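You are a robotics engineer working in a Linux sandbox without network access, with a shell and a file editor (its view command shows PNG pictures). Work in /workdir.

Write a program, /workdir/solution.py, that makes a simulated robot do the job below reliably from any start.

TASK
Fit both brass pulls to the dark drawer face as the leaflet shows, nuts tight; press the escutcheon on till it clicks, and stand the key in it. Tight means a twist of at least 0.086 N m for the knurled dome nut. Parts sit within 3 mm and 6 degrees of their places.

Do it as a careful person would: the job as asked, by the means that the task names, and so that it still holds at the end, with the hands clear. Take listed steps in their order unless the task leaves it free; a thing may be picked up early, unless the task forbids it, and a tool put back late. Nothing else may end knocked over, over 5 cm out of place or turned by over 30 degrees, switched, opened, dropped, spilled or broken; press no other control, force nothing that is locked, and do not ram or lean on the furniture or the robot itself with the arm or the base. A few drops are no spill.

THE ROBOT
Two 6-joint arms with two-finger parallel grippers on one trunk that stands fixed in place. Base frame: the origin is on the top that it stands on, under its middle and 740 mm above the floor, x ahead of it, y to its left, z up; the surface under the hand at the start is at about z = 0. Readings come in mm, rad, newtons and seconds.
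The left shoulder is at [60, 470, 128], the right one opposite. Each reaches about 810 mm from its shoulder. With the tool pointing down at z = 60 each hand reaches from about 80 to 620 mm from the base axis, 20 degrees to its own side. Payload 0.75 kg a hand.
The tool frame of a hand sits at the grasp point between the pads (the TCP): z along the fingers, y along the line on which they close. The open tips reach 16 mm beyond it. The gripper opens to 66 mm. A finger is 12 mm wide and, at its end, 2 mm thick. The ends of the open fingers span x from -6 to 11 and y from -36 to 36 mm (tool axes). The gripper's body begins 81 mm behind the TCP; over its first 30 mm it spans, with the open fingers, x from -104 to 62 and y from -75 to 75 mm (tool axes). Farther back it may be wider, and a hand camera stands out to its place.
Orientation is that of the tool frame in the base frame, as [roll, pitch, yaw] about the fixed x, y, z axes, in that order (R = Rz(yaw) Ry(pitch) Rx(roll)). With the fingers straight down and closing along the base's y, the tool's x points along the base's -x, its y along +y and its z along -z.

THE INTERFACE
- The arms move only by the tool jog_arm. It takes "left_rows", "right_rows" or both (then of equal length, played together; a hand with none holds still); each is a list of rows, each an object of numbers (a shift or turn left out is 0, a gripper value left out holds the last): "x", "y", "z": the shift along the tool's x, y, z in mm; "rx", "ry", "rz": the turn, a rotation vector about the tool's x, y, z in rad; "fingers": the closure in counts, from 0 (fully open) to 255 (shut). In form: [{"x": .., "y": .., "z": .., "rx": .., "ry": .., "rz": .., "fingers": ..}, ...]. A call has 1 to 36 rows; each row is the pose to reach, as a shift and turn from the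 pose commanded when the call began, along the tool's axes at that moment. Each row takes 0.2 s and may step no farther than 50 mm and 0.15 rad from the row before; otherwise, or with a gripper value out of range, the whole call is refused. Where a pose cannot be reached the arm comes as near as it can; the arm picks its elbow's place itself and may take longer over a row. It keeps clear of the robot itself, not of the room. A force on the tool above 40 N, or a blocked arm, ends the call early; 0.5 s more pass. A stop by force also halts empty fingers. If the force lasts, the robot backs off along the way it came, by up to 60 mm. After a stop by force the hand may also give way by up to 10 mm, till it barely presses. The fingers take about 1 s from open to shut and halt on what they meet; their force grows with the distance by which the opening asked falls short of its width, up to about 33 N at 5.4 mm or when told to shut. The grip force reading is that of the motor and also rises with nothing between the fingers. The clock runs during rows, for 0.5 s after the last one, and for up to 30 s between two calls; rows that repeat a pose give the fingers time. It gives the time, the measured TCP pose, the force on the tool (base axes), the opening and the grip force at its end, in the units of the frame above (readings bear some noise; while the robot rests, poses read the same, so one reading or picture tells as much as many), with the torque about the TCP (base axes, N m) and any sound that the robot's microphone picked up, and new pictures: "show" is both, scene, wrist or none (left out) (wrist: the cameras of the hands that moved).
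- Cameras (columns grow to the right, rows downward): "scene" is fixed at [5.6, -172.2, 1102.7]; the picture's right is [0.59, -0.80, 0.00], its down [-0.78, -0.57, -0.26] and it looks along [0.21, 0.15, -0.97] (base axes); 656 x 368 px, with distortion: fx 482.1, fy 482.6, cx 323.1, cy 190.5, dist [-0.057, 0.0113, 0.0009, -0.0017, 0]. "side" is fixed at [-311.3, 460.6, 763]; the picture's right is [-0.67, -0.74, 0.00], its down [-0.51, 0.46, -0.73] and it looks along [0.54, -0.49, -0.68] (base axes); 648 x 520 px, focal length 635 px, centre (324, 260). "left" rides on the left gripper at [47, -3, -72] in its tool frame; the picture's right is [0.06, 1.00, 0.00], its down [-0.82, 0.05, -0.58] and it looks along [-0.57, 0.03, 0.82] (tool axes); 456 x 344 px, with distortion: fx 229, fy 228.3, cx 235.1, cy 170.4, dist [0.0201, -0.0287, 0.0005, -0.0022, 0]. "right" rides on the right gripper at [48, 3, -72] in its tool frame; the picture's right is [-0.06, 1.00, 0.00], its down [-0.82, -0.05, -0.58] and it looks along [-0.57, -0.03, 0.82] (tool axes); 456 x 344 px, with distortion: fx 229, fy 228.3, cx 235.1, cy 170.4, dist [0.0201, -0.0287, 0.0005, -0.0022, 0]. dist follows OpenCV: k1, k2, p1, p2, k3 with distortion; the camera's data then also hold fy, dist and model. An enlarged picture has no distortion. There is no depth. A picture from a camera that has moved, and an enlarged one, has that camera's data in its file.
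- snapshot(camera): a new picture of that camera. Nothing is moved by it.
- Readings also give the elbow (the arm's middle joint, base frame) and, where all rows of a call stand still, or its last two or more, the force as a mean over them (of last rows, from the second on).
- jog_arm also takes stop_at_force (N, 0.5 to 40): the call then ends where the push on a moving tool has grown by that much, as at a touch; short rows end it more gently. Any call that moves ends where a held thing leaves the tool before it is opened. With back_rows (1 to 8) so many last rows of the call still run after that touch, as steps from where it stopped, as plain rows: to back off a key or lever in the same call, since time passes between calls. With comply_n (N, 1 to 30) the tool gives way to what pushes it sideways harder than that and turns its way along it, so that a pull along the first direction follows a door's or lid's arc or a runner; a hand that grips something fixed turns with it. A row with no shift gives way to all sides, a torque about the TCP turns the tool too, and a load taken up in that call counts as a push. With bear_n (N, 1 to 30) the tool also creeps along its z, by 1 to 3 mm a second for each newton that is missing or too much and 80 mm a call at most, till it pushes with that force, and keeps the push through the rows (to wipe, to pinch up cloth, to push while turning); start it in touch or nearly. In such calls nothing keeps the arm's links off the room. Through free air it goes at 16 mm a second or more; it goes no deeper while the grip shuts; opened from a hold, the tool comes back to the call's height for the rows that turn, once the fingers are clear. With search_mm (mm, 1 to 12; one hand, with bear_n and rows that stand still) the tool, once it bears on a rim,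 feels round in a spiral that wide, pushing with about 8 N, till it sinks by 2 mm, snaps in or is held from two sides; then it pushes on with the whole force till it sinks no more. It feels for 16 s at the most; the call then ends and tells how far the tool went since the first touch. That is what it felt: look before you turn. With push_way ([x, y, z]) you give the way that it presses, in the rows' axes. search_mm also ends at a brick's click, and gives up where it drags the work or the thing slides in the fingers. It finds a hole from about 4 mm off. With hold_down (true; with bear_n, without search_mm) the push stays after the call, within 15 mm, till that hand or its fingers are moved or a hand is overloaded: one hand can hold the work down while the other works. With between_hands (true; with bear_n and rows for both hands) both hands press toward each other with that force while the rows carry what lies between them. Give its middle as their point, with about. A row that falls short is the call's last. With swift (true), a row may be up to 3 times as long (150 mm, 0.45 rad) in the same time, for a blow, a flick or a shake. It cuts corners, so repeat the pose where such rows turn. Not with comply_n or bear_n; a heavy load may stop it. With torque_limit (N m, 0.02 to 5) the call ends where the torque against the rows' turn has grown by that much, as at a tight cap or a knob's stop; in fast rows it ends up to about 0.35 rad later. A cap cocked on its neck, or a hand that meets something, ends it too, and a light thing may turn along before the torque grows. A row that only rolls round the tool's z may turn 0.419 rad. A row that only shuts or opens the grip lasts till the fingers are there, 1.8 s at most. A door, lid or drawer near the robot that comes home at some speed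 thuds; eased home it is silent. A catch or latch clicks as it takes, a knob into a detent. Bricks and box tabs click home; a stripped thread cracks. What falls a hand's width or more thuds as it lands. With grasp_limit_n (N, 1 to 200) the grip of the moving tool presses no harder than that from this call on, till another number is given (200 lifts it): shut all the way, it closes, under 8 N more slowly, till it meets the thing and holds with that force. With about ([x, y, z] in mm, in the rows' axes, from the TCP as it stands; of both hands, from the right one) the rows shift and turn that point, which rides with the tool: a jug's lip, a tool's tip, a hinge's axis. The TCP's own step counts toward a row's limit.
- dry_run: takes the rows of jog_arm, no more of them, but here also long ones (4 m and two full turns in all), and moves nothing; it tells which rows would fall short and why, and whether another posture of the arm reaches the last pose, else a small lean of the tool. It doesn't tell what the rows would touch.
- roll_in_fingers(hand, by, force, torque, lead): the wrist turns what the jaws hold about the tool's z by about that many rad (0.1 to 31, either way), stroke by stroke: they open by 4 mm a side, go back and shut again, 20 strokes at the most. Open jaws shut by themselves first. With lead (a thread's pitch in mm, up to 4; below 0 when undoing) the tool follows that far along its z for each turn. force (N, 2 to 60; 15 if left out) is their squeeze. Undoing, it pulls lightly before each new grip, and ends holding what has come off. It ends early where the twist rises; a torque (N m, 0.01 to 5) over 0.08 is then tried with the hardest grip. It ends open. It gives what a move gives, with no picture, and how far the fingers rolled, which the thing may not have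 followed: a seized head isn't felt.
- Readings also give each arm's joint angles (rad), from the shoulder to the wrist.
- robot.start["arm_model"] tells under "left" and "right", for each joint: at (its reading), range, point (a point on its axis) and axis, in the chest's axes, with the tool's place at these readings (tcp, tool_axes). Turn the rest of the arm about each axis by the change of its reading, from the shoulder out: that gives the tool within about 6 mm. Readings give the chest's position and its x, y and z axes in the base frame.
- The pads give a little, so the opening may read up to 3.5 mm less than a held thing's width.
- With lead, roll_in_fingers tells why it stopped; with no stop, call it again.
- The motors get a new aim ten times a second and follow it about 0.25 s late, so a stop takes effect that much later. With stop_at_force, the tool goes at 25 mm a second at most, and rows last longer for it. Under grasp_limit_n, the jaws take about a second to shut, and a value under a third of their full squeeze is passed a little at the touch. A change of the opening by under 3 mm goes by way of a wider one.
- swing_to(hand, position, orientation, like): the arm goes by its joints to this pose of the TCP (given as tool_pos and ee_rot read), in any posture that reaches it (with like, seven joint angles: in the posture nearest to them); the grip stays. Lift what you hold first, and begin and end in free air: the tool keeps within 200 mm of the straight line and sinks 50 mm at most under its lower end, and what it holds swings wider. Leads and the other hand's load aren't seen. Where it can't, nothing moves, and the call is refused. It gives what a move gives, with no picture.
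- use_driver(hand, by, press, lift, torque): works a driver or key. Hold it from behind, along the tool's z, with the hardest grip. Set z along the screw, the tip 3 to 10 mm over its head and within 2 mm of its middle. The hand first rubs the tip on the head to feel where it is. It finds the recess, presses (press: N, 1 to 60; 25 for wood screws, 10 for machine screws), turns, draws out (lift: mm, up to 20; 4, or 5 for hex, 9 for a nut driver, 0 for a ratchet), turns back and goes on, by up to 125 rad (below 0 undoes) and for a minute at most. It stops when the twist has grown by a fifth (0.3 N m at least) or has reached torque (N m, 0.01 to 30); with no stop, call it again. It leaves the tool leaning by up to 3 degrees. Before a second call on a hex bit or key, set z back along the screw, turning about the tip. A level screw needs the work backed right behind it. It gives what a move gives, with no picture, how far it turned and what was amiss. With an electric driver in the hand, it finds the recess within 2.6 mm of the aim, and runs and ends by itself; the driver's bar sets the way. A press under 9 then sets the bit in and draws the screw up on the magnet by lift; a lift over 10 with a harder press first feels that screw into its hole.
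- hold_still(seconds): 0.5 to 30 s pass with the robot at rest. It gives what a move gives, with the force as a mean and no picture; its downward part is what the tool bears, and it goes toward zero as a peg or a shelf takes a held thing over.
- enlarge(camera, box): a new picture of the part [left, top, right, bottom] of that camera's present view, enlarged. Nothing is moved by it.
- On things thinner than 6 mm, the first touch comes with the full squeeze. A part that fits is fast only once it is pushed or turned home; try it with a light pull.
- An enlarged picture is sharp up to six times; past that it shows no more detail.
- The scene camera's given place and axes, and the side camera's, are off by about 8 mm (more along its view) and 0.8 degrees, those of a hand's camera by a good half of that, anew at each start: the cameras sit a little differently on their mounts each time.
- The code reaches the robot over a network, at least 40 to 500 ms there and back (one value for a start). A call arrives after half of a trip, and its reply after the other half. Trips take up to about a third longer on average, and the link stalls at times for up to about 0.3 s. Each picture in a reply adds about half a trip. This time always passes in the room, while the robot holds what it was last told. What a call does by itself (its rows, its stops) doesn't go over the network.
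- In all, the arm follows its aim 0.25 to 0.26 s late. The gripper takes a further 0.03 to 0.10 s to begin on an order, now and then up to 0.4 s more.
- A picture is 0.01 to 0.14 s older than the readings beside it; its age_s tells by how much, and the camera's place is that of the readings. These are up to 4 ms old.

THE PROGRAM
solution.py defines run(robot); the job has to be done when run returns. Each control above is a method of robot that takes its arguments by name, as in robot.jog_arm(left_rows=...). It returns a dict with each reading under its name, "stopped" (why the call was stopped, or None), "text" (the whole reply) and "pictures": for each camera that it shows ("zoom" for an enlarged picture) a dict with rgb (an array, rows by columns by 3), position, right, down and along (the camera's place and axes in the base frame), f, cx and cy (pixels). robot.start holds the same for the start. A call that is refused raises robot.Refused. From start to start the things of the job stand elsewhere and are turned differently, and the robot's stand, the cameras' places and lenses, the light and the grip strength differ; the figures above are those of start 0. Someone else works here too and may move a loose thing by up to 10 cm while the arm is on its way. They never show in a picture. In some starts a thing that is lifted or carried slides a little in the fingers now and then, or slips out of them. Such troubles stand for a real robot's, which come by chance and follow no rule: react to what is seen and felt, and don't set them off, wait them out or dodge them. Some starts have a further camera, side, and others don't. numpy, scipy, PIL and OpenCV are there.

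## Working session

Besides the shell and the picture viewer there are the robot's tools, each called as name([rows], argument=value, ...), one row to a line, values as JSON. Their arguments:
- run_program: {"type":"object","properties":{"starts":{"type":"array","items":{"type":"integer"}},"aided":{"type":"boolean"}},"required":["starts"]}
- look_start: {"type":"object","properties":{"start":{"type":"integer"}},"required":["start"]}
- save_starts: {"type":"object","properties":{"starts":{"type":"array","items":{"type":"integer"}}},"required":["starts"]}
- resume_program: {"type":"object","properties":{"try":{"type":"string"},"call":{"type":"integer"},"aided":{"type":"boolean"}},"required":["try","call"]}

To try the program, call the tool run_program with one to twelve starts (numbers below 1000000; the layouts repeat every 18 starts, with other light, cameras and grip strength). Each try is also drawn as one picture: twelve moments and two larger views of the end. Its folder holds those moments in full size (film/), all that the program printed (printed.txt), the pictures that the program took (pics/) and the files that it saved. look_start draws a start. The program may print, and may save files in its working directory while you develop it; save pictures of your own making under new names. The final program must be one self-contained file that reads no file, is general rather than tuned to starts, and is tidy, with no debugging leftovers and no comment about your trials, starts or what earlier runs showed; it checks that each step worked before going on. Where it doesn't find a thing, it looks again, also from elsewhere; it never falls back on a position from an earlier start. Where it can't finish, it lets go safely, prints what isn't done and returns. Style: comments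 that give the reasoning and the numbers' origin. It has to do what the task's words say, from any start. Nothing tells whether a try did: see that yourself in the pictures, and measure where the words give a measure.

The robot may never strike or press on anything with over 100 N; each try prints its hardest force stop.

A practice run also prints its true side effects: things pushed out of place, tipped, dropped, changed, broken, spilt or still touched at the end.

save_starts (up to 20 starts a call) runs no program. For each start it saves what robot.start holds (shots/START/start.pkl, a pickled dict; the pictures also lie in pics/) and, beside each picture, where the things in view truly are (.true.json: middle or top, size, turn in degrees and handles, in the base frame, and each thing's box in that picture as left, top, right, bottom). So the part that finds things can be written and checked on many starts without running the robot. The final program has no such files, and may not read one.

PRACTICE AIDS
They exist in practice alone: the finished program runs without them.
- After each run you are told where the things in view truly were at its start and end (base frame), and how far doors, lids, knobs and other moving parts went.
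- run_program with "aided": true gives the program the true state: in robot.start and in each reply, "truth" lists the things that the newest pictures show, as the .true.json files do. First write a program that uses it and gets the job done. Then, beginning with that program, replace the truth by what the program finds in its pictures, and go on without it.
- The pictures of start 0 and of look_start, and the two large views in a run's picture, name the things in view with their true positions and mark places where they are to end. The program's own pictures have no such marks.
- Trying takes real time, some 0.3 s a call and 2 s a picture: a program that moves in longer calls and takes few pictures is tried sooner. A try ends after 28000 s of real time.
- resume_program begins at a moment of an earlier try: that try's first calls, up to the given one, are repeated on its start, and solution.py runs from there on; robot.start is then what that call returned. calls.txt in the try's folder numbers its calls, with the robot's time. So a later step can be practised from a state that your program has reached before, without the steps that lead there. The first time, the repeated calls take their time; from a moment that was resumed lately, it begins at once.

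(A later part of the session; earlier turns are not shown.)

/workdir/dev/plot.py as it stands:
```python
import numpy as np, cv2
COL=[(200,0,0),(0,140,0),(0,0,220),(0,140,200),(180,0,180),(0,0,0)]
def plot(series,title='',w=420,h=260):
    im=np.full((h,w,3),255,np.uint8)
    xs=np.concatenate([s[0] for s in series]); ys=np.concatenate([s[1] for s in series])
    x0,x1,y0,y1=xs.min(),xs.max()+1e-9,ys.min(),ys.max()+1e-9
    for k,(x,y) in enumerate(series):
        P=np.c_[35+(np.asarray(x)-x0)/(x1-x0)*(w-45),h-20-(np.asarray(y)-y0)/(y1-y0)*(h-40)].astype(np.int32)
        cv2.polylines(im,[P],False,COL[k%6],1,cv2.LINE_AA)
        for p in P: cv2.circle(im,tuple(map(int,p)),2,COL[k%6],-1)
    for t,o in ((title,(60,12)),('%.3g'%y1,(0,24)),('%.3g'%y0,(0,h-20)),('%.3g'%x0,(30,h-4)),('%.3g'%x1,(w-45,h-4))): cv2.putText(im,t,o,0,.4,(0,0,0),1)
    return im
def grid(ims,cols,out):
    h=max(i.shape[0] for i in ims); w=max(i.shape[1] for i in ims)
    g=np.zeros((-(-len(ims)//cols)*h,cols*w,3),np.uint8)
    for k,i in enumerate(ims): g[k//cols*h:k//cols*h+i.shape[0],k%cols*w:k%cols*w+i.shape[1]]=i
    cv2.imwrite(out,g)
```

```bash
cd /workdir && cat src/55_room.py src/60_calibration.py
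```

```text
# ---------------------------------------------------------------- the room

def hand_points():
    """The gripper's body as the interface gives it, and its camera, in the tool frame."""
    xs, ys = np.linspace(-104, 62, 7), np.linspace(-75, 75, 7)
    return np.array([(x, y, -81) for x in xs for y in ys]
                    + [(x, y, -135) for x in xs[::2] for y in ys[::2]]
                    + [(64, y, -60) for y in (-21, 21)])


def finger_points(gap, heights=(0, 6, 12, 20, 30, 45, 65)):
    """Points on both fingers at some heights above their tips (see finger_rim)."""
    return np.array([(x, side * y, TIPS - h) for h in heights for side in (-1, 1)
                     for x in np.linspace(-1.8 - 0.355 * h, 8.2 + 0.187 * h, 3)
                     for y in (gap / 2, gap / 2 + 2 + 0.47 * h)])


HAND_POINTS = hand_points()
TALL = 2000.0


class Room:
    """What stands on the bench, as heights on a grid, and the ways round it.

    There are three maps. close is true to size, for the fingers at work. near has
    everything 8 mm broader, and the arm must keep out of it. wide has everything
    22 mm broader, and the arm keeps out of it where it can."""

    CELL, LOW = 2.5, np.array([-300.0, -900.0])

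    def __init__(self, arms):
        self.x, self.y = np.mgrid[self.LOW[0]:850:self.CELL, self.LOW[1]:900:self.CELL]
        self.cells = np.stack([self.x, self.y, 0 * self.x], -1)
        # The camera mast at the origin, and the arms' feet. The robot itself keeps
        # a wider berth round those, as dry_run tells it.
        self.robot = np.max([self.disc((0, 0), 32, TALL), self.disc((0, 0), 50, 80)]
                            + [self.disc(arm.shoulder, radius, height) for arm in arms
                               for radius, height in ((102, 30), (70, 85), (48, 170))], axis=0)
        self.berth = np.max([self.disc(arm.shoulder, 90, 150) for arm in arms], axis=0)
        self.close, self.near = self.robot, self.spread(self.robot, 8)
        self.wide = self.spread(np.maximum(self.robot, self.berth), 22)
        self.spurned = []       # tool poses at which a grip has failed

    def disc(self, centre, radius, height):
        return height * (np.hypot(self.x - centre[0], self.y - centre[1]) < radius)

    def spread(self, heights, by):
        size = 2 * round(by / self.CELL) + 1
        return cv2.dilate(np.float32(heights), cv2.getStructuringElement(cv2.MORPH_ELLIPSE, (size, size)))

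    def at(self, grid, points):
        index = np.rint((np.asarray(points)[..., :2] - self.LOW) / self.CELL).astype(int)
        index = np.clip(index, 0, np.array(grid.shape) - 1)
        return grid[index[..., 0], index[..., 1]]

    def chart(self, views, face):
        """Maps the bench from the survey's pictures."""
        counts = np.zeros((2, 4) + self.x.shape)
        for view in views:
            paper = view.grey & (view.light > 0.7 * np.percentile(view.light, 80))
            layers = np.stack([np.ones_like(paper), view.bench, paper, view.brown], -1)
            for count, height in zip(counts, (0, TRAY_HEIGHT)):
                values, plain = view.sample(layers, view.pixels(self.cells + UP * height))
                count += np.moveaxis(values, -1, 0) * plain
        seen, bench, paper, _ = counts[0]
        # A tray is where the pictures show brown wood, and not the bench, at both heights.
        sighted, blue, _, brown = counts.sum(0)
        self.trays = np.zeros(self.x.shape)
        for patch in patches(opened((blue < 0.2 * sighted) & (brown > 0.4 * sighted), 3), 800):
            cv2.fillConvexPoly(self.trays, cv2.convexHull(np.int32(patch)), TRAY_HEIGHT)
        x, y = np.moveaxis(face.inverse()(self.cells)[..., :2], -1, 0)
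        # The bench stands in a corner: walls run along its right end and its back.
        walls = (x > 690 - 10) | (y > 430 - 10)
        self.bare = closed(bench > 0, 11) & ~walls & (self.robot == 0) & (self.x > -30) & (x > -670)
        board = (np.abs(x) < FACE_HALF[0] + 1) & (np.abs(y) < FACE_HALF[1] + 1)
        clamps = (np.abs(np.abs(x) - 130) < 22) & (np.abs(y) < 79)
        self.board = board
        self.bare &= ~board & ~clamps
        self.leaflet = self.slope((bench == 0) & (paper > 0.4 * seen) & (y > 60) & ~walls)
        self.fixed = np.max([self.robot, TALL * walls, FACE_HEIGHT * (board | clamps), self.leaflet]
                            + [self.disc(face(stud), 10, FACE_HEIGHT + 29) for stud in STUDS], axis=0)
        # Where a loose part may lie: on the bench or a tray, within reach.
        self.open = (self.fixed == 0) & (self.x > -30) & (self.x < 600) & (x > -670)
        # Trays with their rests, and the things lying at the back, stay under 28 mm.
        self.low = 28.0 * ((bench == 0) & (seen > 0) & ~self.bare & (self.x > 100))

    def slope(self, paper):
        """The leaflet's heights: from its front edge it leans back at 54 degrees, up to 265 mm."""
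        found = patches(opened(closed(paper, 9), 7), 2000)
        if not found:
            raise Trouble("the leaflet is not in view, so the way round it is unknown")
        mask = np.zeros(paper.shape, np.uint8)
        cv2.fillConvexPoly(mask, cv2.convexHull(np.int32(max(found, key=len))), 1)
        mask = grown(mask, 2)
        behind = np.cumsum(np.maximum.accumulate(mask, axis=0), axis=0) * self.CELL
        return np.minimum(behind * 1.38, 275) * (behind < 260)

    def furnish(self, loose):
        """Makes the maps; loose lists the (place, radius, height) of movable things."""
        self.close, heights, free = np.maximum(self.fixed, self.trays), np.maximum(self.fixed, self.low), self.bare
        for place, radius, height in loose:
            disc = self.disc(place, radius, height)
            heights, free = np.maximum(heights, disc), free & (disc == 0)
            if height > 70:
                self.close = np.maximum(self.close, disc)
        self.near = self.spread(heights, 8)
        self.wide = self.spread(np.max([heights, self.berth, self.spread(self.leaflet, 15)], axis=0), 22)
        self.space = cv2.distanceTransform(free.astype(np.uint8), cv2.DIST_L2, 5) * self.CELL

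    # -- how much room there is

    def margins(self, arm, q, fingers=True):
        """The arm's least height over the near and the wide map, in mm.

        It counts the hand's body, the forearm (100 mm thick) and, unless they are at
        work, the fingers with what they hold."""
        tool = arm.tool_at(q)
        plane = turn(UP * q[0])
        knuckle = arm.shoulder + plane @ (300 * np.sin(q[1]), 0, 300 * np.cos(q[1]))
        axis = np.linspace(knuckle, tool.p - HAND * tool.R[:, 2], 9)
        rim = np.c_[ring(0, 0, 30, 4), np.full(4, -50)] @ plane.T
        points = np.r_[tool(HAND_POINTS), (axis[:, None] + rim).reshape(-1, 3)]
        if fingers:
            points = np.r_[points, tool(np.r_[finger_points(arm.gap, (0, 30, 65)), arm.load])]
        return [float(np.min(points[:, 2] - self.at(grid, points))) for grid in (self.near, self.wide)]

    def admits(self, arm, pose):
        """Whether the arm can stand at the pose with its fingers in free air."""
        return arm.reaches(pose) and self.margins(arm, arm.solve(pose))[1] > 8

    def squeeze(self, arm, tool, rise):
        """A cost for working at the pose and coming down to it from rise mm above;
        infinite if the arm does not reach or does not fit."""
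        if not (arm.reaches(tool) and arm.reaches(tool.raised(rise))):
            return np.inf
        near, wide = self.margins(arm, arm.solve(tool), fingers=False)
        # The wrist is 540 mm out when the elbow has 55 degrees left to straighten, and
        # 578 mm at 35 degrees. Any straighter, the arm cannot be steered finely.
        stretch = max(length(tool.p - HAND * tool.R[:, 2] - arm.shoulder) - 540, 0) / 38
        return np.inf if near < 5 or stretch > 1 else 3 * (wide < 5) + stretch + 0.1 * abs(arm.solve(tool)[5])

    def finger_squeeze(self, tool, gaps):
        """A cost for the fingers' nearness to fixed things, on the way down and as they shut."""
        points = tool(np.concatenate([finger_points(gap) for gap in gaps]))
        heights = self.at(self.close, points[:, None] + np.c_[ring(0, 0, 3, 6), np.zeros(6)])
        inside = (points[:, 2:] < heights) & (heights > points[:, 2].min() + 4)     # not their floor
        return np.inf if inside.all(1).any() else 0.3 * inside.sum()

    def spurns(self, tool):
        """Whether the fingers would come down just as they have once failed to."""
        pads = [(3.2, -15, TIPS), (3.2, 15, TIPS)]
        return any(np.linalg.norm(tool(pads)[:, None] - other(pads), axis=2).min(1).max() < 3
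                   and angle_between(tool.R[:, 2], other.R[:, 2]) < 0.12 for other in self.spurned)

    def in_sight(self, eye, points, grid):
        steps = np.linspace(points, np.broadcast_to(eye, np.shape(points)), 60)[1:]
        return np.all(steps[..., 2] > self.at(grid, steps), axis=0)

    # -- getting about

    def perch(self, arm, pose):
        """The pose raised as little as will put it in free air."""
        heights = np.arange(0, 100, 12)
        margins = np.array([self.margins(arm, np.clip(arm.solve(pose.raised(height)), LOWEST, HIGHEST))
                            for height in heights])
        return pose.raised(heights[np.argmax(np.minimum(margins[:, 0], 18) + 100 * (margins[:, 1] > 18))])

    def go(self, arm, pose, rest=2):
        """Takes the arm to a pose: straight up into free air, across, and straight down."""
        start, end = self.perch(arm, arm.tool), self.perch(arm, pose)
        first, last = (np.clip(arm.solve(p), LOWEST, HIGHEST) for p in (start, end))
        least = min(8, self.margins(arm, first)[0], self.margins(arm, last)[0]) - 3
        routes = [[]] + [[aloft(arm, start, height, radii, heading), aloft(arm, end, height, radii, heading)]
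                         for height in (0, 125, 175, 235) for radii in ((0, 900), (320, 500), (320, 380))
                         for heading in (2.0, 1.1)]
        best = np.inf, None
        for route in routes:
            path = [first]
            for point in route + [end]:
                path += arm.line(path[-1], point)
            near, wide = np.array([self.margins(arm, q) for q in path]).T
            cost = np.sum(wide < 12) + len(path) / 20
            if near.min() >= max(least, -20) and cost < best[0]:
                best = cost, route
                if wide.min() >= 12:
                    break
        if best[1] is None:
            raise Trouble(f"there is no clear way for the {arm.name} arm")
        poses, before = [], arm.tool
        for point in [start] + best[1] + [end, pose]:
            if length(point.p - before.p) + 100 * length(turn_of(point.R @ before.R.T)) > 0.5:
                poses.append(point)
            before = point
        arm.move(*(poses or [pose]), rest=rest)


def aloft(arm, pose, height, radii, heading):
    """The pose at no less than that height, within the given distances of the shoulder,
    and swung no farther toward the other arm than the heading; 1.1 rad clears the mast."""
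    out = (pose.p - arm.shoulder) * (1, 1, 0)
    swing = turn(UP * arm.side * max(-arm.side * angle_about(UP, X_AXIS, out) - heading, 0))
    place = arm.shoulder + swing @ unit(out) * np.clip(length(out), *radii)
    return Pose(swing @ pose.R, (*place[:2], max(pose.p[2], height)))


def hand_axes(yaw, tilt):
    """Fingers down, tipped toward the camera's side by tilt, then turned about the upright."""
    return turn(UP * yaw) @ turn(Y_AXIS * tilt) @ DOWN


def fanned(arm, heading, radius, height, tilt):
    """A pose in the arm's own plane; degrees, with the heading counted toward the other arm."""
    yaw = -arm.side * np.radians(heading)
    place = arm.shoulder[:2] + radius * np.array([np.cos(yaw), np.sin(yaw)])
    return Pose(hand_axes(yaw, np.radians(tilt)), (*place, height))


def sighting_pose(arm, point, yaw, tilt, distance):
    """The tool's pose that shows a point just beyond the fingertips, 15 degrees off their line."""
    axes = hand_axes(yaw, tilt)
    return Pose(axes, point - axes @ (arm.mount.p + distance * np.array([-0.257, 0, 0.966])))


def viewpoints(room, arm, point, size, tilt_wanted=0.1):
    """Two poses 70 mm apart from which the arm sees a thing well, or None."""
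    rim = point + np.c_[ring(0, 0, 0.4 * size, 8), np.zeros(8)]
    options = []
    for tilt, yaw, distance in product((0, 0.25, -0.25, 0.5, -0.5, 0.75), AROUND, (170, 215)):
        middle = sighting_pose(arm, point, yaw, tilt, distance)
        if arm.reaches(middle):
            poses = [middle @ Pose(p=Y_AXIS * side) for side in (-35, 35)]
            hidden = 1 - np.mean([room.in_sight(pose(arm.mount.p), rim, room.fixed) for pose in poses])
            options.append((2 * abs(tilt - tilt_wanted) + 0.1 * abs(arm.solve(middle)[5])
                            + 4 * hidden + distance / 100 + 0.2 * DICE.random(), poses))
    for _, poses in sorted(options, key=lambda option: option[0]):
        if all(room.admits(arm, pose) for pose in poses):
            return sorted(poses, key=lambda pose: length(pose.p - arm.tool.p))
    return None


# ---------------------------------------------------------------- calibration
# The hand truly lies several degrees from where it is read, because each joint's zero
# and the camera's mount are a little off. Those errors stay the same during the job, so
# they are fitted once: the mount to the fingers' outline, the rest to the drawer face.

def finger_edges(views):
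    """Outline of the open fingers. They are all that stays dark in every picture."""
    light = np.max([view.light for view in views], axis=0)
    bare = copy.copy(views[0])
    bare.hidden = np.zeros_like(bare.hidden)
    dark = opened(light < 0.52 * np.median(light[:100]), 3)
    return bare.outline(dark, image=light)


def finger_misfit(arm, edges, mount):
    """Pixels by which the edges near the tips miss the fingers' known outline."""
    right = edges[:, 0] > arm.whole.lens[0, 2]
    rims = [arm.whole.pixels(finger_rim(WIDEST, side), mount) for side in (-1, 1)]
    return np.where(right, line_distance(edges, rims[1]), line_distance(edges, rims[0]))


def fit_mount(arm, views):
    """Sets the camera's mount from the fingers alone; gives the edges that it used."""
    edges = finger_edges(views)
    tips = arm.whole.pixels([(3, -WIDEST / 2, TIPS), (3, WIDEST / 2, TIPS)], arm.mount)
    edges = edges[np.linalg.norm(edges[:, None] - tips, axis=2).min(1) < 55]
    if len(edges) < 100:
        raise Trouble(f"the {arm.name} camera does not show its fingers")
    x, _ = robust_fit(lambda x: finger_misfit(arm, edges, arm.mount.moved(x[:3], x[3:])),
                      np.zeros(6), [6] * 3 + [0.012] * 3, [20, 12, 8, 5, 3, 2, 1, 1, 0.5, 0.5])
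    arm.mount = arm.mount.moved(x[:3], x[3:])
    for view in views:
        view.camera = arm.tool_at(view.joints) @ arm.mount
        arm.hide_fingers(view, WIDEST)
    return edges


def balance_colours(arm, views):
    """Sets the camera's colour gains so that the bench, the bluest thing on it, always reads alike."""
    grid = np.stack(np.meshgrid(np.arange(-20, 700, 10.0), np.arange(-550, 551, 10.0), [0.0]), -1)
    colours = np.concatenate([rgb[plain] for rgb, plain in
                              (view.sample(view.rgb, view.pixels(grid)) for view in views)])
    colours = colours[colours.mean(1) > 70]
    colours = colours / colours[:, 1:2]
    blue = colours[:, 2] - colours[:, 0]
    arm.balance = (0.91, 1, 1.1) / np.median(colours[blue > np.median(blue)], axis=0)
    for view in views:
        view.sort_colours(arm.balance)


def face_patch(view):
    """The drawer face's pixels. Its drawings on the leaflet are far smaller."""
    mask = np.zeros(view.red.shape, np.uint8)
    for patch in patches(opened(view.red & ~view.hidden, 3), 900):
        ground = view.ground(patch, FACE_HEIGHT)
        depth = (ground - view.camera.p) @ view.camera.R[:, 2]
        area = np.sum(depth ** 3) / view.lens[0, 0] ** 2 / (view.camera.p[2] - FACE_HEIGHT)
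        if area > 7000 and np.median(ground[:, 0]) < 450:
            cv2.fillConvexPoly(mask, cv2.convexHull(np.int32(patch)), 1)
    return mask > 0


def rough_face(views):
    """The drawer face's pose to within a few centimetres."""
    points = [view.ground(np.argwhere(face_patch(view))[::20, ::-1], FACE_HEIGHT) for view in views]
    if sum(map(len, points)) < 200:
        raise Trouble("the drawer face is not in view")
    cells = np.unique(np.concatenate(points)[:, :2] // 8, axis=0) * 8 + 4
    along = np.linalg.eigh(np.cov(cells.T))[1][:, 1]
    along *= -np.sign(along[1])
    return level(*cells.mean(0), FACE_HEIGHT, np.arctan2(along[1], along[0]))


def face_edges(view, face, reach):
    """Pixels on those top edges of the face that stand out against what lies below."""
    corners = rectangle(-FACE_HALF[0], FACE_HALF[0], -FACE_HALF[1], FACE_HALF[1])
    eye, found = face.inverse()(view.camera.p)[:2], []
    for a, b in zip(corners, np.roll(corners, -1, 0)):
        outward = unit((b[1] - a[1], a[0] - b[0]))
        if (eye - a) @ outward > -5:
            continue
        flat = np.linspace(a, b, int(length(b - a) / 4))[1:-1]
        here, ahead = (view.pixels(face(np.c_[p, np.zeros(len(p))])) for p in (flat, flat + unit(b - a)))
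        normals = unit(ahead - here)[:, ::-1] * (-1, 1)
        inner, plain = view.sample(view.red, here - (reach + 2) * normals)
        points, good = view.sharpen(here[inner & plain], normals[inner & plain], reach)
        found.append(points[good])
    return np.concatenate(found) if found else np.zeros((0, 2))


def face_miss(face, camera, rays):
    seen = face.inverse() @ camera
    beyond = np.abs(np.concatenate(crossing(seen.p, rays @ seen.R.T, [0.0]), axis=1)) - FACE_HALF
    return beyond.max(1)


TILT = 0.003


def calibrate(arms, views, fingers, face, rounds):
    """Fits joint offsets, mounts and the face's pose to the arms' views; gives the pose.

    rounds lists how far, in pixels, edges are sought from where they are expected;
    with None the face's whole coloured patch is used."""
    own_spread = [0.03] * 3 + [0.06, 0.04, 0.04] + [3] * 3 + [0.012] * 3 + [6, 6, 3] + [TILT] * 2
    spread = np.r_[[30, 30, 0.1], own_spread * 2]
    mounts = [arm.mount for arm in arms]
    x = np.r_[face.p[:2], face.yaw, *(np.r_[arm.offsets, np.zeros(6), arm.base.p - arm.shoulder,
                                            turn_of(arm.base.R)[:2]] for arm in arms)]
    centre = np.r_[x[:3], np.zeros(len(x) - 3)]

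    def apply(x):
        for arm, mount, own in zip(arms, mounts, x[3:].reshape(2, -1)):
            arm.offsets, arm.mount = own[:6], mount.moved(own[6:9], own[9:12])
            arm.base = Pose(p=arm.shoulder).moved(own[12:15], (*own[15:], 0))
        return level(x[0], x[1], FACE_HEIGHT, x[2])

    def sights(view, face, reach):
        """(rays, stud or None for the face's edge) for what a view shows."""
        if reach is None:
            return [(view.local_rays(thinned(view.outline(face_patch(view), 1), 60)), None)] * (view.zoom < 1.2)
        found = [(view.local_rays(face_edges(view, face, round(reach * view.zoom))), None)]
        for stud in (face.moved(face.R @ at) for at in STUDS):
            if length(stud.p - view.camera.p) < 300:
                rays = view.local_rays(view.edges("brass"))
                found.append((thinned(rays[np.abs(miss_of(STUD, stud, view.camera, rays)) < reach / 2], 40), stud))
        return [(rays, stud and face.inverse()(stud.p)) for rays, stud in found]

    def arm_misfit(n, face):
        arm, misses = arms[n], []
        for view, seen in zip(views[arm], shown[n]):
            camera = arm.tool_at(view.joints) @ arm.mount
            for rays, stud in seen:
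                miss = (face_miss(face, camera, rays) if stud is None
                        else miss_of(STUD, Pose(p=face(stud)), camera, rays))
                # As an angle, in pixels, so that far views count for less.
                misses.append(miss * 229 * np.abs(rays @ camera.R[2]) / (camera.p[2] - FACE_HEIGHT))
        return np.concatenate(misses + [finger_misfit(arm, fingers[arm], arm.mount)])

    def misfit(x):
        face = apply(x)
        keys = [x[:3].tobytes() + own.tobytes() for own in x[3:].reshape(2, -1)]
        for n, key in enumerate(keys):
            if (n, key) not in known:
                known[n, key] = arm_misfit(n, face)
        return np.concatenate([known[n, key] for n, key in enumerate(keys)])

    for reach in rounds:
        known = {}
        shown = [[[s for s in sights(view, face, reach) if len(s[0])] for view in views[arm]] for arm in arms]
        scales = [20, 12, 8, 5, 3, 2] if reach is None else [reach / 2, reach / 4, reach / 8]
        x, misses = robust_fit(misfit, x, spread, scales, centre)
        face = apply(x)
        for arm in arms:
            for view in views[arm]:
                view.camera = arm.tool_at(view.joints) @ arm.mount
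    return face, float(np.median(np.abs(misses)))
```

```bash
cd /workdir && cat dev/job.py dev/harness.py dev/lg.sh dev/vv.py dev/ed.py dev/t31.py dev/t37.py; ls runs | tail -14; ls runs/024_start20; ls -la runs/024_start20 v/keys.pkl
```

```text
import io
def P3(p): return '%s y%.0f t%.0f'%(p.p.round(1),p.yaw*57.3,p.tilt*57.3)
class _P(pickle.Pickler):
    def persistent_id(s,o):
        if isinstance(o,type) and o.__name__ in('Pose','Arm','Thing','View') : return ('class',o.__name__)
        if isinstance(o,Kind): return ('kind',o.name)
        if isinstance(o,Rec): return ('robot',)
class _U(pickle.Unpickler):
    def persistent_load(s,i):
        return globals()[i[1]] if i[0]=='class' else {k.name:k for k in HOLDS}[i[1]] if i[0]=='kind' else REC[0]
def dumps(o):
    f=io.BytesIO(); _P(f,4).dump(o); return zlib.compress(f.getvalue())
def loads(b): return _U(io.BytesIO(zlib.decompress(b))).load()
def light(o,**k):
    o=copy.copy(o); o.__dict__.update(k); return o
def checkpoint(b,what):
    arms=[]
    for a in b.arms:
        w=View.__new__(View); w.__dict__={k:a.whole.__dict__[k] for k in('lens','dist','size','zoom','camera')}
        arms.append(light(a,whole=w,reply={k:v for k,v in a.reply.items() if k!='pictures'}))
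    d={k:v for k,v in b.__dict__.items() if k not in('room','arms','things','carried','robot','begun')}
    d.update(arms=arms,begun=b.begun and (b.arms.index(b.begun[0]),)+tuple(b.begun[1:]),things=[light(t,views=[]) for t in b.things],carried=b.carried and (b.arms.index(b.carried[0]),)+tuple(b.carried[1:]))
    keep('check',what=what,blob=dumps(d)); log('CHECK',what)
def keep_room(b): keep('room',blob=dumps({k:getattr(b.room,k) for k in('bare','board','leaflet','fixed','open','low','trays')}))
def restore(blob,room):
    b=Fitter.__new__(Fitter); b.__dict__.update(loads(blob)); b.room=Room(b.arms); b.room.__dict__.update(loads(room)); b.refurnish()
    if b.carried: b.carried=(b.arms[b.carried[0]],)+tuple(b.carried[1:])
    if b.begun: b.begun=(b.arms[b.begun[0]],)+tuple(b.begun[1:])
    return b
def state(b):
    return dict(face=(b.face.R,b.face.p),arms=[(a.offsets,(a.base.R,a.base.p),a.mount.R,a.mount.p,a.balance,a.bias,a.learned,a.given_mount.R) for a in b.arms])
def wrap_(owner,name,after=None,before=None):
    f=owner[name] if isinstance(owner,dict) else getattr(owner,name)
    def g(*a,**k):
        if before: before(*a,**k)
        r=f(*a,**k)
        if after: after(r,*a,**k)
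        return r
    if isinstance(owner,dict): owner[name]=g
    else: setattr(owner,name,g)
def _seen(v,s,*a): v.n=REC[0].n; keep('view',arm=s.name,q=s.q,cam=(v.camera.R,v.camera.p),gap=s.gap,balance=s.balance,args=a)
def F(a): return np.round(a.reply[a.name+'_contact_force']).astype(int)
def _agree(r,kind,pose,views):
    if sys._getframe(2).f_code.co_name!='rated':
        who=sys._getframe(2).f_code.co_name; keep('fit',who=who,kind=kind.name,R=pose.R,p=pose.p,views=[v.n for v in views],score=r); log('   fit',who,kind.name,P3(pose),'%.2f'%r)
def _ident(r,kinds,views,place,face):
    log(' identify',[k.name[:3] for k in kinds],place.round(),'->','%.2f'%r[0],r[1] and r[1].name,r[2] and P3(r[2]))
    keep('fit',who='identify',kind=r[1] and r[1].name,R=r[2] and r[2].R,p=r[2].p if r[2] else place,views=[v.n for v in views],score=r[0])
def install():
    G=globals()
    wrap_(Arm,'look',_seen); wrap_(G,'agreement',_agree); wrap_(G,'identify',_ident)
    wrap_(Bench,'sighted',lambda r,b,a,t:log(' sighted',a.name,t.place.round(),'%.0f'%t.size,'->',r and (r.place.round(),round(r.size))))
    wrap_(Bench,'take_stock',lambda r,b,v:log('stock',*['%s%d,%d/%d'%(t.metal[0],*t.place[:2],t.size) for t in b.things]))
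    wrap_(Fitter,'advance',before=lambda b,k:checkpoint(b,k.name))
    wrap_(Fitter,'mount',before=lambda b,s:(checkpoint(b,'mount'),log(' MOUNT',b.carried[1].name,b.carried[0].name,s.p.round(1))))
    wrap_(Fitter,'secure',after=lambda r,b,k,**kw:log('DONE',k.name,'t=%.0f'%max(a.reply['time_s'] for a in b.arms)))
    wrap_(Fitter,'ways',lambda r,b,t,g:(len(r)<2 or g is tipped_grips) and log('  ways',g.__name__,len(r),'best %.1f'%min([w[0] for w in r]+[99])))
    wrap_(Arm,'lower',lambda r,a,*x:log('   lower left %.1f'%r))
    wrap_(Fitter,'tightens',lambda r,b,a:log('  tightens',r))
    wrap_(Fitter,'pick',before=lambda b,a,t,tool:log(' PICK',t.kind.name,a.name,P3(t.pose),'tool t%.0f q5 %.1f'%(180-tool.tilt*57.3,a.solve(tool)[5])),after=lambda r,b,a,t,tool:log('  held',P3(b.carried[2]),'gap',a.gap,a.reply[a.name+'_gripper_force']))
    wrap_(Fitter,'put',before=lambda b,tool:log(' PUT',b.carried[1].name,b.carried[0].name,P3(tool@b.carried[2]),'tool t%.0f'%(180-tool.tilt*57.3)))
    wrap_(Fitter,'measure_held',lambda r,b,a,k,h,s:log('  in hand moved',(r.p-h.p).round(1),(turn_of(r.R@h.R.T)*57.3).round(1),'gap',a.gap))
    wrap_(Fitter,'free_hands',before=lambda b:checkpoint(b,'free_hands'))
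    S={}
    wrap_(Arm,'settle',before=lambda a,pose,pt,*x,**k:S.update(n=REC[0].n,goal=pose(pt),pt=pt),after=lambda r,a,pose,pt,*x,**k:log('   settle in %d'%(REC[0].n-S['n']),(a.tool(pt)-pose(pt)).round(1)))
    wrap_(Arm,'sink',lambda r,a,d,pt,*x,**k:log('   sink %.1f'%d,(a.tool(pt)-S['goal']).round(1) if np.allclose(S.get('pt',9),pt) else a.tool(pt).round(1),F(a)))
    wrap_(Arm,'roll',lambda r,a,ang,*x,**k:log('   roll %.2f q5 %.2f T %.2f'%(ang,a.q[5],a.twist),a.tool((0,0,TIPS)).round(1),'gap',a.gap,a.reply['stopped'] or ''))
    wrap_(Arm,'grip',lambda r,a,g:g==0 and log('   shut',a.gap))
    def _read(r,a,reply):
        if REC[0] and (reply.get('stopped') or 'heard' in reply['text']): log('   !!',[l[:260] for l in reply['text'].splitlines() if not l.startswith(('left_','right_','time','chest'))])
    wrap_(Arm,'read',_read)
    _init=Trouble.__init__
    def init(s,*a):
        _init(s,*a); log('TROUBLE',*a); S['t']=S.get('t',0)+1
        if S['t']>MOST: raise RuntimeError('too many troubles')
    Trouble.__init__=init
    wrap_(Bench,'learn',lambda r,b:(log('face',P3(b.face),'cpu %.0f'%time.process_time()),keep('state',**state(b)),keep_room(b)))
RESUME=None; ONLY={}; MOST=8
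_run=run
def run(robot):
    robot=REC[0]=Rec(robot); install()
    try:
        if RESUME:
            b=restore(*[base64.b64decode(x) for x in RESUME]); keep('state',**state(b)); keep_room(b); log('resumed')
            resumed(b)
        else:
            for pos,kinds in ONLY.items():
                if np.allclose(robot.start['left_tool_pos'],pos,atol=.3):
                    for k in list(SEATS):
                        v=SEATS.pop(k)
                        if k.name[:3] in kinds: SEATS[k]=v
            _run(robot)
    except Exception: log(traceback.format_exc()); print(traceback.format_exc()[-120:])
    log('END cpu %.0f'%time.process_time())
def resumed(b):
    try:
        if b.carried or b.begun: b.free_hands()
        for kind,seats in b.seats.items():
            if seats: b.persist(partial(b.advance,kind),lambda:not seats,12+6*len(seats))
    except Trouble as t: print('Giving up',t)
    b.withdraw()


# ======== development only ========
import pickle, time, traceback, sys, base64, zlib
np.set_printoptions(precision=2, suppress=True, linewidth=170)
class Rec:
    """Records every reply; pictures go in as PNG."""
    def __init__(s, robot):
        s._r = robot; s.start = robot.start; s.Refused = robot.Refused; s._f = open('rec.pkl', 'wb'); s.n = 0; s.t = 0
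        s._put('start', {}, robot.start)
    def _put(s, name, kw, r):
        r = dict(r)
        if r.get('pictures'):
            r['pictures'] = {k: dict(p, rgb=cv2.imencode('.png', p['rgb'], [cv2.IMWRITE_PNG_COMPRESSION, 1])[1]) for k, p in r['pictures'].items()}
        s.t = r.get('time_s', s.t)
        pickle.dump((name, kw, r), s._f); s._f.flush()
    def __getattr__(s, name):
        def call(**kw):
            r = s.last = getattr(s._r, name)(**kw); s.n += 1; s._put(name, kw, r); return r
        return call
REC = [None]; _LOG = []; _DATA = []
def log(*a):
    if not _LOG: _LOG.append(open('log.txt', 'w'))
    print('[%d %.0f]' % (REC[0].n, REC[0].t), *a, file=_LOG[0], flush=True)
def keep(tag, **kw):
    if not _DATA: _DATA.append(open('data.pkl', 'wb'))
    pickle.dump(dict(kw, tag=tag, n=REC[0].n), _DATA[0]); _DATA[0].flush()
_follow = Arm.follow
def _follow_logged(s, path, rest=2, learn=False):
    kw = dict(rest=rest, learn=learn)
    q0 = s.q; learned = s.learned.copy()
    try: _follow(s, path, **kw)
    finally: keep('follow', arm=s.name, q0=q0, path=np.array(path), aim=s.aim, q=s.q, learned=learned, kw=kw, F=s.reply[s.name + '_contact_force'], T=s.reply[s.name + '_torque'])
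Arm.follow = _follow_logged
awk -v a=$2 -v b=$3 '{n=substr($1,2)+0} n>=a&&n<=b' /workdir/runs/$1/log.txt | grep -v '!!' | cut -c1-${4:-110}
# vv.py RUN:a-b+RUN:n [cols] [k]: the recorded views in those call ranges
import sys; sys.path.insert(0,'dev')
from lib import *
from fits import outline,K
ims=[]; k=float(sys.argv[3]) if len(sys.argv)>3 else 1
for item in sys.argv[1].split('+'):
    name,ns=item.split(':'); r=Run(name)
    for rg in ns.split(','):
        a,b=(list(map(int,rg.split('-')))*2)[:2]
        for n in sorted(r.V):
            if a<=n<=b:
                v=r.view(n); f=[d for d in r.tagged('fit') if n in d['views'] and d['kind']]
                pts=[outline(K[f[-1]['kind']],Pose(f[-1]['R'],f[-1]['p']),v)] if f else []
                ims.append(show(v,pts,txt='%s %d %s'%(name,n,'%s %.2f'%(f[-1]['who'],f[-1]['score']) if f else ''),k=k))
grid(ims,int(sys.argv[2]) if len(sys.argv)>2 else 3,'v/o.png')
def _p(p): return '/workdir/src/'+p.replace('src/','')
def sub(p,a,b):
    p=_p(p); s=open(p).read(); assert s.count(a)==1,(p,a[:60],s.count(a)); open(p,'w').write(s.replace(a,b))
def between(p,a,b,new):
    p=_p(p); s=open(p).read(); assert s.count(a)==1,(p,a,s.count(a)); i=s.index(a); j=s.index(b,i) if b else len(s); open(p,'w').write(s[:i]+new+s[j:])
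from lib import *
exec(open('/workdir/dev/harness.py').read().split('_follow = Arm.follow')[0]); exec(open('/workdir/dev/job.py').read().split('RESUME=None')[0])
def restored(name,n):
    r=Run(name); REC[0]=Fake(r.start); c=[d for d in r.tagged('check') if d['n']==n][-1]; return r,restore(c['blob'],r.tagged('room')[-1]['blob'])
if __name__=='__main__':
    r,b=restored('021_start5',107); d=[d for d in r.tagged('fit') if d['n']==113][-1]; th=Thing.known(PLATE,Pose(d['R'],d['p']))
    for g in (square_grips,tipped_grips):
        for c,tool in g(PLATE,th.pose)[:12]:
            print(g.__name__,round(c,1),'t%.0f'%(180-tool.tilt*57.3),b.room.finger_squeeze(tool,(64,36)),b.room.squeeze(b.arms[0],tool,20),tool(finger_points(64,[0]))[[0,-1],2].round(1),tool(finger_points(36,[0]))[[0,-1],2].round(1))
from lib import *
ims=[]
names=[os.path.basename(p) for p in sorted(glob.glob('runs/0[12]*_start*')) if os.path.exists(p+'/data.pkl') and int(p[5:8])>=19]
items=[]
for name in names:
    try: r=Run(name); r.arms
    except Exception as e: continue
    for d in r.tagged('fit'):
        if d['who']=='identify' and d['kind']=='key' and d['score']>.7:
            pose=Pose(d['R'],d['p'])
            if pose.yaw>0: pose=pose@level(0,0,0,np.pi)
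            V=[r.view(n) for n in d['views']]
            for v in V: v.arm=None
            items.append((name,d['n'],pose,[dict(v.__dict__) for v in V]))
print(len(items)); pickle.dump([(a,b,(p.R,p.p),[{k:((x.R,x.p) if k=='camera' else x) for k,x in v.items() if k in('camera','lens','dist','size','light','hidden','warm','rgb','zoom')} for v in V]) for a,b,p,V in items],open('v/keys.pkl','wb'))
022_start16
023_start13
024_start20
024_start21
024_start22
024_start23
024_start25
024_start27
024_start29
024_start30
024_start31
024_start33
024_start34
024_start35
calls.txt
data.pkl
film.png
log.txt
printed.txt
solution.py
runs/024_start20:
total 3524
drwxr-xr-x  2 agent agent    4096 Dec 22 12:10 .
drwxr-xr-x 56 agent agent    4096 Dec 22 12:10 ..
-rw-r--r--  1 agent agent   27137 Jan  1  1970 calls.txt
-rw-r--r--  1 agent agent 2132401 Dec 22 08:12 data.pkl
-rw-r--r--  1 agent agent 1255016 Jan  1  1970 film.png
-rw-r--r--  1 agent agent   48869 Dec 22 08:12 log.txt
-rw-r--r--  1 agent agent     556 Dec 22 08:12 printed.txt
-rw-r--r--  1 agent agent  123441 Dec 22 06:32 solution.pyls: cannot access 'v/keys.pkl': No such file or directory
```

```bash
cd /workdir && find . -name rec.pkl -printf '%p %s\n' | sort; ls v | head -80 | tr '\n' ' '; du -sh . ; df -h . | tail -1; cat dev/lib.py; ls runs | tr '\n' ' '; nproc; free -g
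```

```text
./runs/008_start0/rec.pkl 12203031
./runs/008_start10/rec.pkl 13963968
./runs/008_start16/rec.pkl 3086914
./runs/008_start7/rec.pkl 12234989
./runs/009_start0/rec.pkl 7782115
./runs/009_start10/rec.pkl 3456877
./runs/009_start7/rec.pkl 7783806
./runs/010_start0/rec.pkl 5818759
./runs/011_start0/rec.pkl 4738209
./runs/012_start0/rec.pkl 694558
./runs/014_start16/rec.pkl 18225269
./runs/015_start12/rec.pkl 17532917
./runs/015_start13/rec.pkl 18710284
./runs/015_start15/rec.pkl 19098514
./runs/015_start2/rec.pkl 18065974
./runs/015_start3/rec.pkl 18106190
./runs/015_start4/rec.pkl 18058631
./runs/015_start9/rec.pkl 17536684
./runs/017_start0/rec.pkl 22149261
./runs/017_start12/rec.pkl 26686788
./runs/017_start4/rec.pkl 19875930
./runs/018_start12/rec.pkl 2943597
./runs/019_start0/rec.pkl 22828512
./runs/019_start1/rec.pkl 22322366
./runs/019_start10/rec.pkl 34669242
./runs/019_start2/rec.pkl 25011254
./runs/019_start5/rec.pkl 31549400
./runs/019_start8/rec.pkl 24230023
./runs/020_start5/rec.pkl 1423210
./runs/021_start0/rec.pkl 36494687
./runs/021_start5/rec.pkl 18936850
./runs/023_start13/rec.pkl 4971025
./runs/024_start23/rec.pkl 8579989
./runs/024_start25/rec.pkl 30912279
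./runs/024_start27/rec.pkl 12156480
./runs/024_start29/rec.pkl 32423026
./runs/024_start30/rec.pkl 36825573
./runs/024_start31/rec.pkl 9045739
./runs/024_start33/rec.pkl 8353403
./runs/024_start34/rec.pkl 35201645
./runs/024_start35/rec.pkl 35278932
a.png b.png c.png cal0.pkl cal10.pkl cal7.pkl o.png o1.txt o2.txt scenes0.png scenes1.png scenes2.png src_before_ctx5 st_014_start16.pkl st_015_start12.pkl st_015_start13.pkl st_015_start15.pkl st_015_start2.pkl st_015_start3.pkl st_015_start4.pkl st_015_start9.pkl t22.txt 940M	.
/dev/vda        252G  2.3G   79G   3% /
import os,sys,glob,pickle,warnings; sys.path.insert(0,'/workdir/dev')
for _f in sorted(glob.glob('/workdir/src/*.py')): exec(compile(open(_f).read(),_f,'exec'))
from plot import plot,grid
np.set_printoptions(precision=2,suppress=True,linewidth=170)
def show(v,pts=(),lines=(),txt='',k=1):
    im=np.clip(v.rgb,0,255).astype(np.uint8)[:,:,::-1].copy()
    im[v.hidden]=im[v.hidden]//2+np.uint8([40,0,0])
    if k!=1: im=cv2.resize(im,None,fx=k,fy=k,interpolation=cv2.INTER_CUBIC)
    C=[(0,255,0),(255,0,255),(255,255,0),(0,0,255)]
    for n,P in enumerate(pts):
        for p in np.asarray(P).reshape(-1,2): cv2.circle(im,tuple(np.int32((p*k+(k-1)/2)*16).tolist()),10,C[n%4],-1,cv2.LINE_AA,4)
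    for P in lines: cv2.polylines(im,[np.int32((np.asarray(P)*k+(k-1)/2)*16)],False,(0,0,255),1,cv2.LINE_AA,4)
    cv2.putText(im,txt,(3,14),0,.45,(0,255,0),1); return im
def stream(f):
    out=[]
    with open(f,'rb') as h:
        while True:
            try: out.append(pickle.load(h))
            except EOFError: return out
def unpack(r):
    r=dict(r)
    if r.get('pictures'): r['pictures']={k:dict(p,rgb=cv2.imdecode(p['rgb'],1)) for k,p in r['pictures'].items()}
    return r
class Fake:
    def __init__(s,start): s.start=start
def shot(n): return pickle.load(open('/workdir/shots/%d/start.pkl'%n,'rb'))
def load_views(run,CAMQ=True):
    R=stream('/workdir/runs/%s/rec.pkl'%run); D=stream('/workdir/runs/%s/data.pkl'%run); st=unpack(R[0][2])
    arms=[Arm(Fake(st),h) for h in('left','right')]; out={a:[] for a in arms}
    for d in D:
        if d['tag']=='view':
            a=arms[d['arm']=='right']; p=list(unpack(R[d['n']][2])['pictures'].values())[0]
            if CAMQ:
                M=Pose(turn((-.4902,-.4612,1.4594) if a.side>0 else (-.4696,-.4979,1.5742)),(47.47,-a.side*2.85,-71.7))
                d['q']=backward((Pose(orthonormal(np.c_[p['right'],p['down'],p['along']]),p['position'])@M.inverse()).moved(-a.shoulder))
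            v=View(p,a.tool_at(d['q'])@a.mount,d['q']); v.what=d['what']; a.hide_fingers(v,66); out[a].append(v)
    return arms,out
def calibrated(s):
    arms,V=load_views('008_start%d'%s); A,R,p=pickle.load(open('/workdir/v/cal%d.pkl'%s,'rb'))
    for a,(o,r,mR,mp) in zip(arms,A):
        a.offsets,a.rise,a.mount=o,r,Pose(mR,mp)
        for v in V[a]: v.camera=a.tool_at(v.joints)@a.mount; a.hide_fingers(v,66)
    return arms,V,Pose(R,p)
class Run:
    """A recorded try: its views with the cameras they had, and the calibrated state."""
    def __init__(s,name):
        s.name=name; s.R=stream('/workdir/runs/%s/rec.pkl'%name); s.D=stream('/workdir/runs/%s/data.pkl'%name)
        s.start=unpack(s.R[0][2]); s.n=int(name.split('start')[1]); s.V={d['n']:d for d in s.D if d['tag']=='view'}
        st=[d for d in s.D if d['tag']=='state']
        if st:
            st=st[0]
            if os.path.exists('/workdir/v/st_%s.pkl'%name): st=pickle.load(open('/workdir/v/st_%s.pkl'%name,'rb'))
            s.face=Pose(*st['face']); s.learned_at=st['n']
            if 'left' not in (s.start.get('pictures') or {}): s.start=unpack(stream(sorted(glob.glob('/workdir/runs/*_start%d/rec.pkl'%s.n))[0])[0][2]) if s.n>19 else shot(s.n)
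            s.arms=[Arm(Fake(s.start),h) for h in('left','right')]
            for a,(o,r,R,p,b,bias,l,g) in zip(s.arms,st['arms']): a.offsets,a.base,a.mount,a.balance=o,(Pose(*r) if isinstance(r,tuple) else Pose(p=a.shoulder+UP*r)),Pose(R,p),b
    def view(s,n):
        d=s.V[n]; a=s.arms[d['arm']=='right']; p=list(unpack(s.R[n][2])['pictures'].values())[0]
        v=View(p,a.tool_at(d['q'])@a.mount,d['q'],a.balance); a.hide_fingers(v,d['gap']); v.arm=a; v.n=n; return v
    def tagged(s,tag): return [d for d in s.D if d['tag']==tag]
LOOKS=['014_start16']+['015_start%d'%s for s in (2,3,4,9,12,13,15)]
NAMES={'brass backplate':PLATE,'brass bail':BAIL,'brass pivot collar':COLLAR,'knurled dome nut':NUT,'brass escutcheon':ESCUTCHEON,'steel drawer key':KEY}
002_start0 003_start0 004_start0 004_start10 004_start4 005_start0 006_start0 007_start0 008_start0 008_start10 008_start16 008_start7 009_start0 009_start10 009_start7 010_start0 011_start0 012_start0 014_start16 015_start12 015_start13 015_start15 015_start2 015_start3 015_start4 015_start9 017_start0 017_start12 017_start4 018_start12 019_start0 019_start1 019_start10 019_start2 019_start5 019_start8 020_start5 021_start0 021_start5 022_start13 022_start16 023_start13 024_start20 024_start21 024_start22 024_start23 024_start25 024_start27 024_start29 024_start30 024_start31 024_start33 024_start34 024_start35 2
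               total        used        free      shared  buff/cache   available
Mem:               3           0           3           0           0           3
Swap:              0           0           0
```

```bash
cd /workdir && for s in 23 27 31 33; do echo == $s; tail -2 runs/024_start$s/log.txt | cut -c1-150; cat runs/024_start$s/printed.txt 2>/dev/null | tail -3; ls -la runs/024_start$s | tail -n +4 | awk '{print $5,$8,$9}' | tr '\n' ';'; done; for s in 20 21 22 25 29 30 34 35; do echo == $s; grep -E "TROUBLE|END" runs/024_start$s/log.txt | cut -c1-130; done
```

```text
== 23
51177 06:38 data.pkl;0 06:32 printed.txt;8579989 06:35 rec.pkl;123441 06:32 solution.py;== 27
70974 06:47 data.pkl;0 06:32 printed.txt;12156480 06:38 rec.pkl;123441 06:32 solution.py;== 31
55379 06:47 data.pkl;0 06:32 printed.txt;9045739 06:35 rec.pkl;123441 06:32 solution.py;== 33
50529 06:47 data.pkl;0 06:32 printed.txt;8353403 06:38 rec.pkl;123441 06:32 solution.py;== 20
[238 574] TROUBLE the bail is not on its seat
[335 847] TROUBLE there is no clear way for the right arm
[353 880] TROUBLE there is no clear way for the right arm
[370 911] TROUBLE there is no clear way for the right arm
[385 950] TROUBLE there is no clear way for the right arm
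[398 985] TROUBLE there is no clear way for the right arm
[409 1016] TROUBLE there is no clear way for the right arm
[1184 3153] TROUBLE the key does not go on
[1300 3442] TROUBLE the key does not go on
[1300 3442] END cpu 380
== 21
[415 1213] TROUBLE no backplate is to be found
[418 1230] END cpu 321
== 22
[245 686] TROUBLE the left arm stopped: stopped in row 1 (left hand): the held thing left the tool; the commanded pose is now the 
[871 2668] TROUBLE the left arm stopped: stopped in row 10 (left hand): the held thing left the tool; the commanded pose is now th
[941 2868] TROUBLE the key sticks above its seat
[1044 3158] TROUBLE the key does not go on
[1175 3519] TROUBLE the key does not go on
[1287 3837] TROUBLE the key does not go on
[1408 4174] TROUBLE the key does not go on
[1524 4495] TROUBLE the key does not go on
[1644 4829] TROUBLE the key does not go on
[1644 4829] END cpu 420
== 25
[367 1074] TROUBLE the collar is not where it was seen
[497 1494] TROUBLE the right arm stopped: stopped in row 13 (right hand): the held thing left the tool; the commanded pose is now 
[875 2565] TROUBLE the fingers land on something beside the escutcheon
[953 2785] END cpu 257
== 29
[656 1823] TROUBLE the right arm stopped: stopped in row 10 (right hand): the held thing left the tool; the commanded pose is now 
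[757 2129] TROUBLE the left arm stopped: stopped in row 1 (left hand): the held thing left the tool; the commanded pose is now the
[865 2456] TROUBLE the left arm stopped: stopped in row 3 (left hand): the held thing left the tool; the commanded pose is now the
[892 2529] TROUBLE the fingers land on something beside the escutcheon
[968 2722] END cpu 275
== 30
[155 372] TROUBLE the fingers shut to 0.0 mm, which is not a backplate
[248 615] TROUBLE the bail has slipped in the fingers
[249 617] TROUBLE the left arm stopped: stopped in row 1 (left hand): the held thing left the tool; the commanded pose is now the 
[324 843] TROUBLE the bail is not where it was seen
[658 1796] TROUBLE the right arm stopped: stopped in row 13 (right hand): the held thing left the tool; the commanded pose is now 
[857 2430] TROUBLE the left arm stopped: stopped in row 8 (left hand): the held thing left the tool; the commanded pose is now the
[1021 2898] TROUBLE the key has shifted in the fingers
[1025 2908] TROUBLE the key has shifted in the fingers
[1029 2917] TROUBLE the key has shifted in the fingers
[1029 2917] END cpu 282
== 34
[343 756] TROUBLE the fingers land on something beside the bail
[416 893] TROUBLE the bail is not where it was seen
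[499 1147] TROUBLE the fingers land on something beside the collar
[638 1566] TROUBLE the collar does not go on
[1194 3217] END cpu 314
== 35
[236 575] TROUBLE the left arm stopped: stopped in row 7 (left hand): the held thing left the tool; the commanded pose is now the 
[586 1587] TROUBLE the right arm stopped: stopped in row 9 (right hand): the held thing left the tool; the commanded pose is now t
[676 1846] TROUBLE the right arm stopped: stopped in row 4 (right hand): the held thing left the tool; the commanded pose is now t
[695 1895] TROUBLE the right arm stopped: stopped in row 13 (right hand): the held thing left the tool; the commanded pose is now 
[785 2150] TROUBLE the right arm stopped: stopped in row 7 (right hand): the held thing left the tool; the commanded pose is now t
[884 2446] TROUBLE the left arm stopped: stopped in row 4 (left hand): the held thing left the tool; the commanded pose is now the
[901 2489] TROUBLE the left arm stopped: stopped in row 13 (left hand): the held thing left the tool; the commanded pose is now th
[916 2528] TROUBLE the left arm stopped: stopped in row 13 (left hand): the held thing left the tool; the commanded pose is now th
[990 2713] END cpu 248tail: cannot open 'runs/024_start23/log.txt' for reading: No such file or directory
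tail: cannot open 'runs/024_start27/log.txt' for reading: No such file or directory
tail: cannot open 'runs/024_start31/log.txt' for reading: No such file or directory
tail: cannot open 'runs/024_start33/log.txt' for reading: No such file or directory
```

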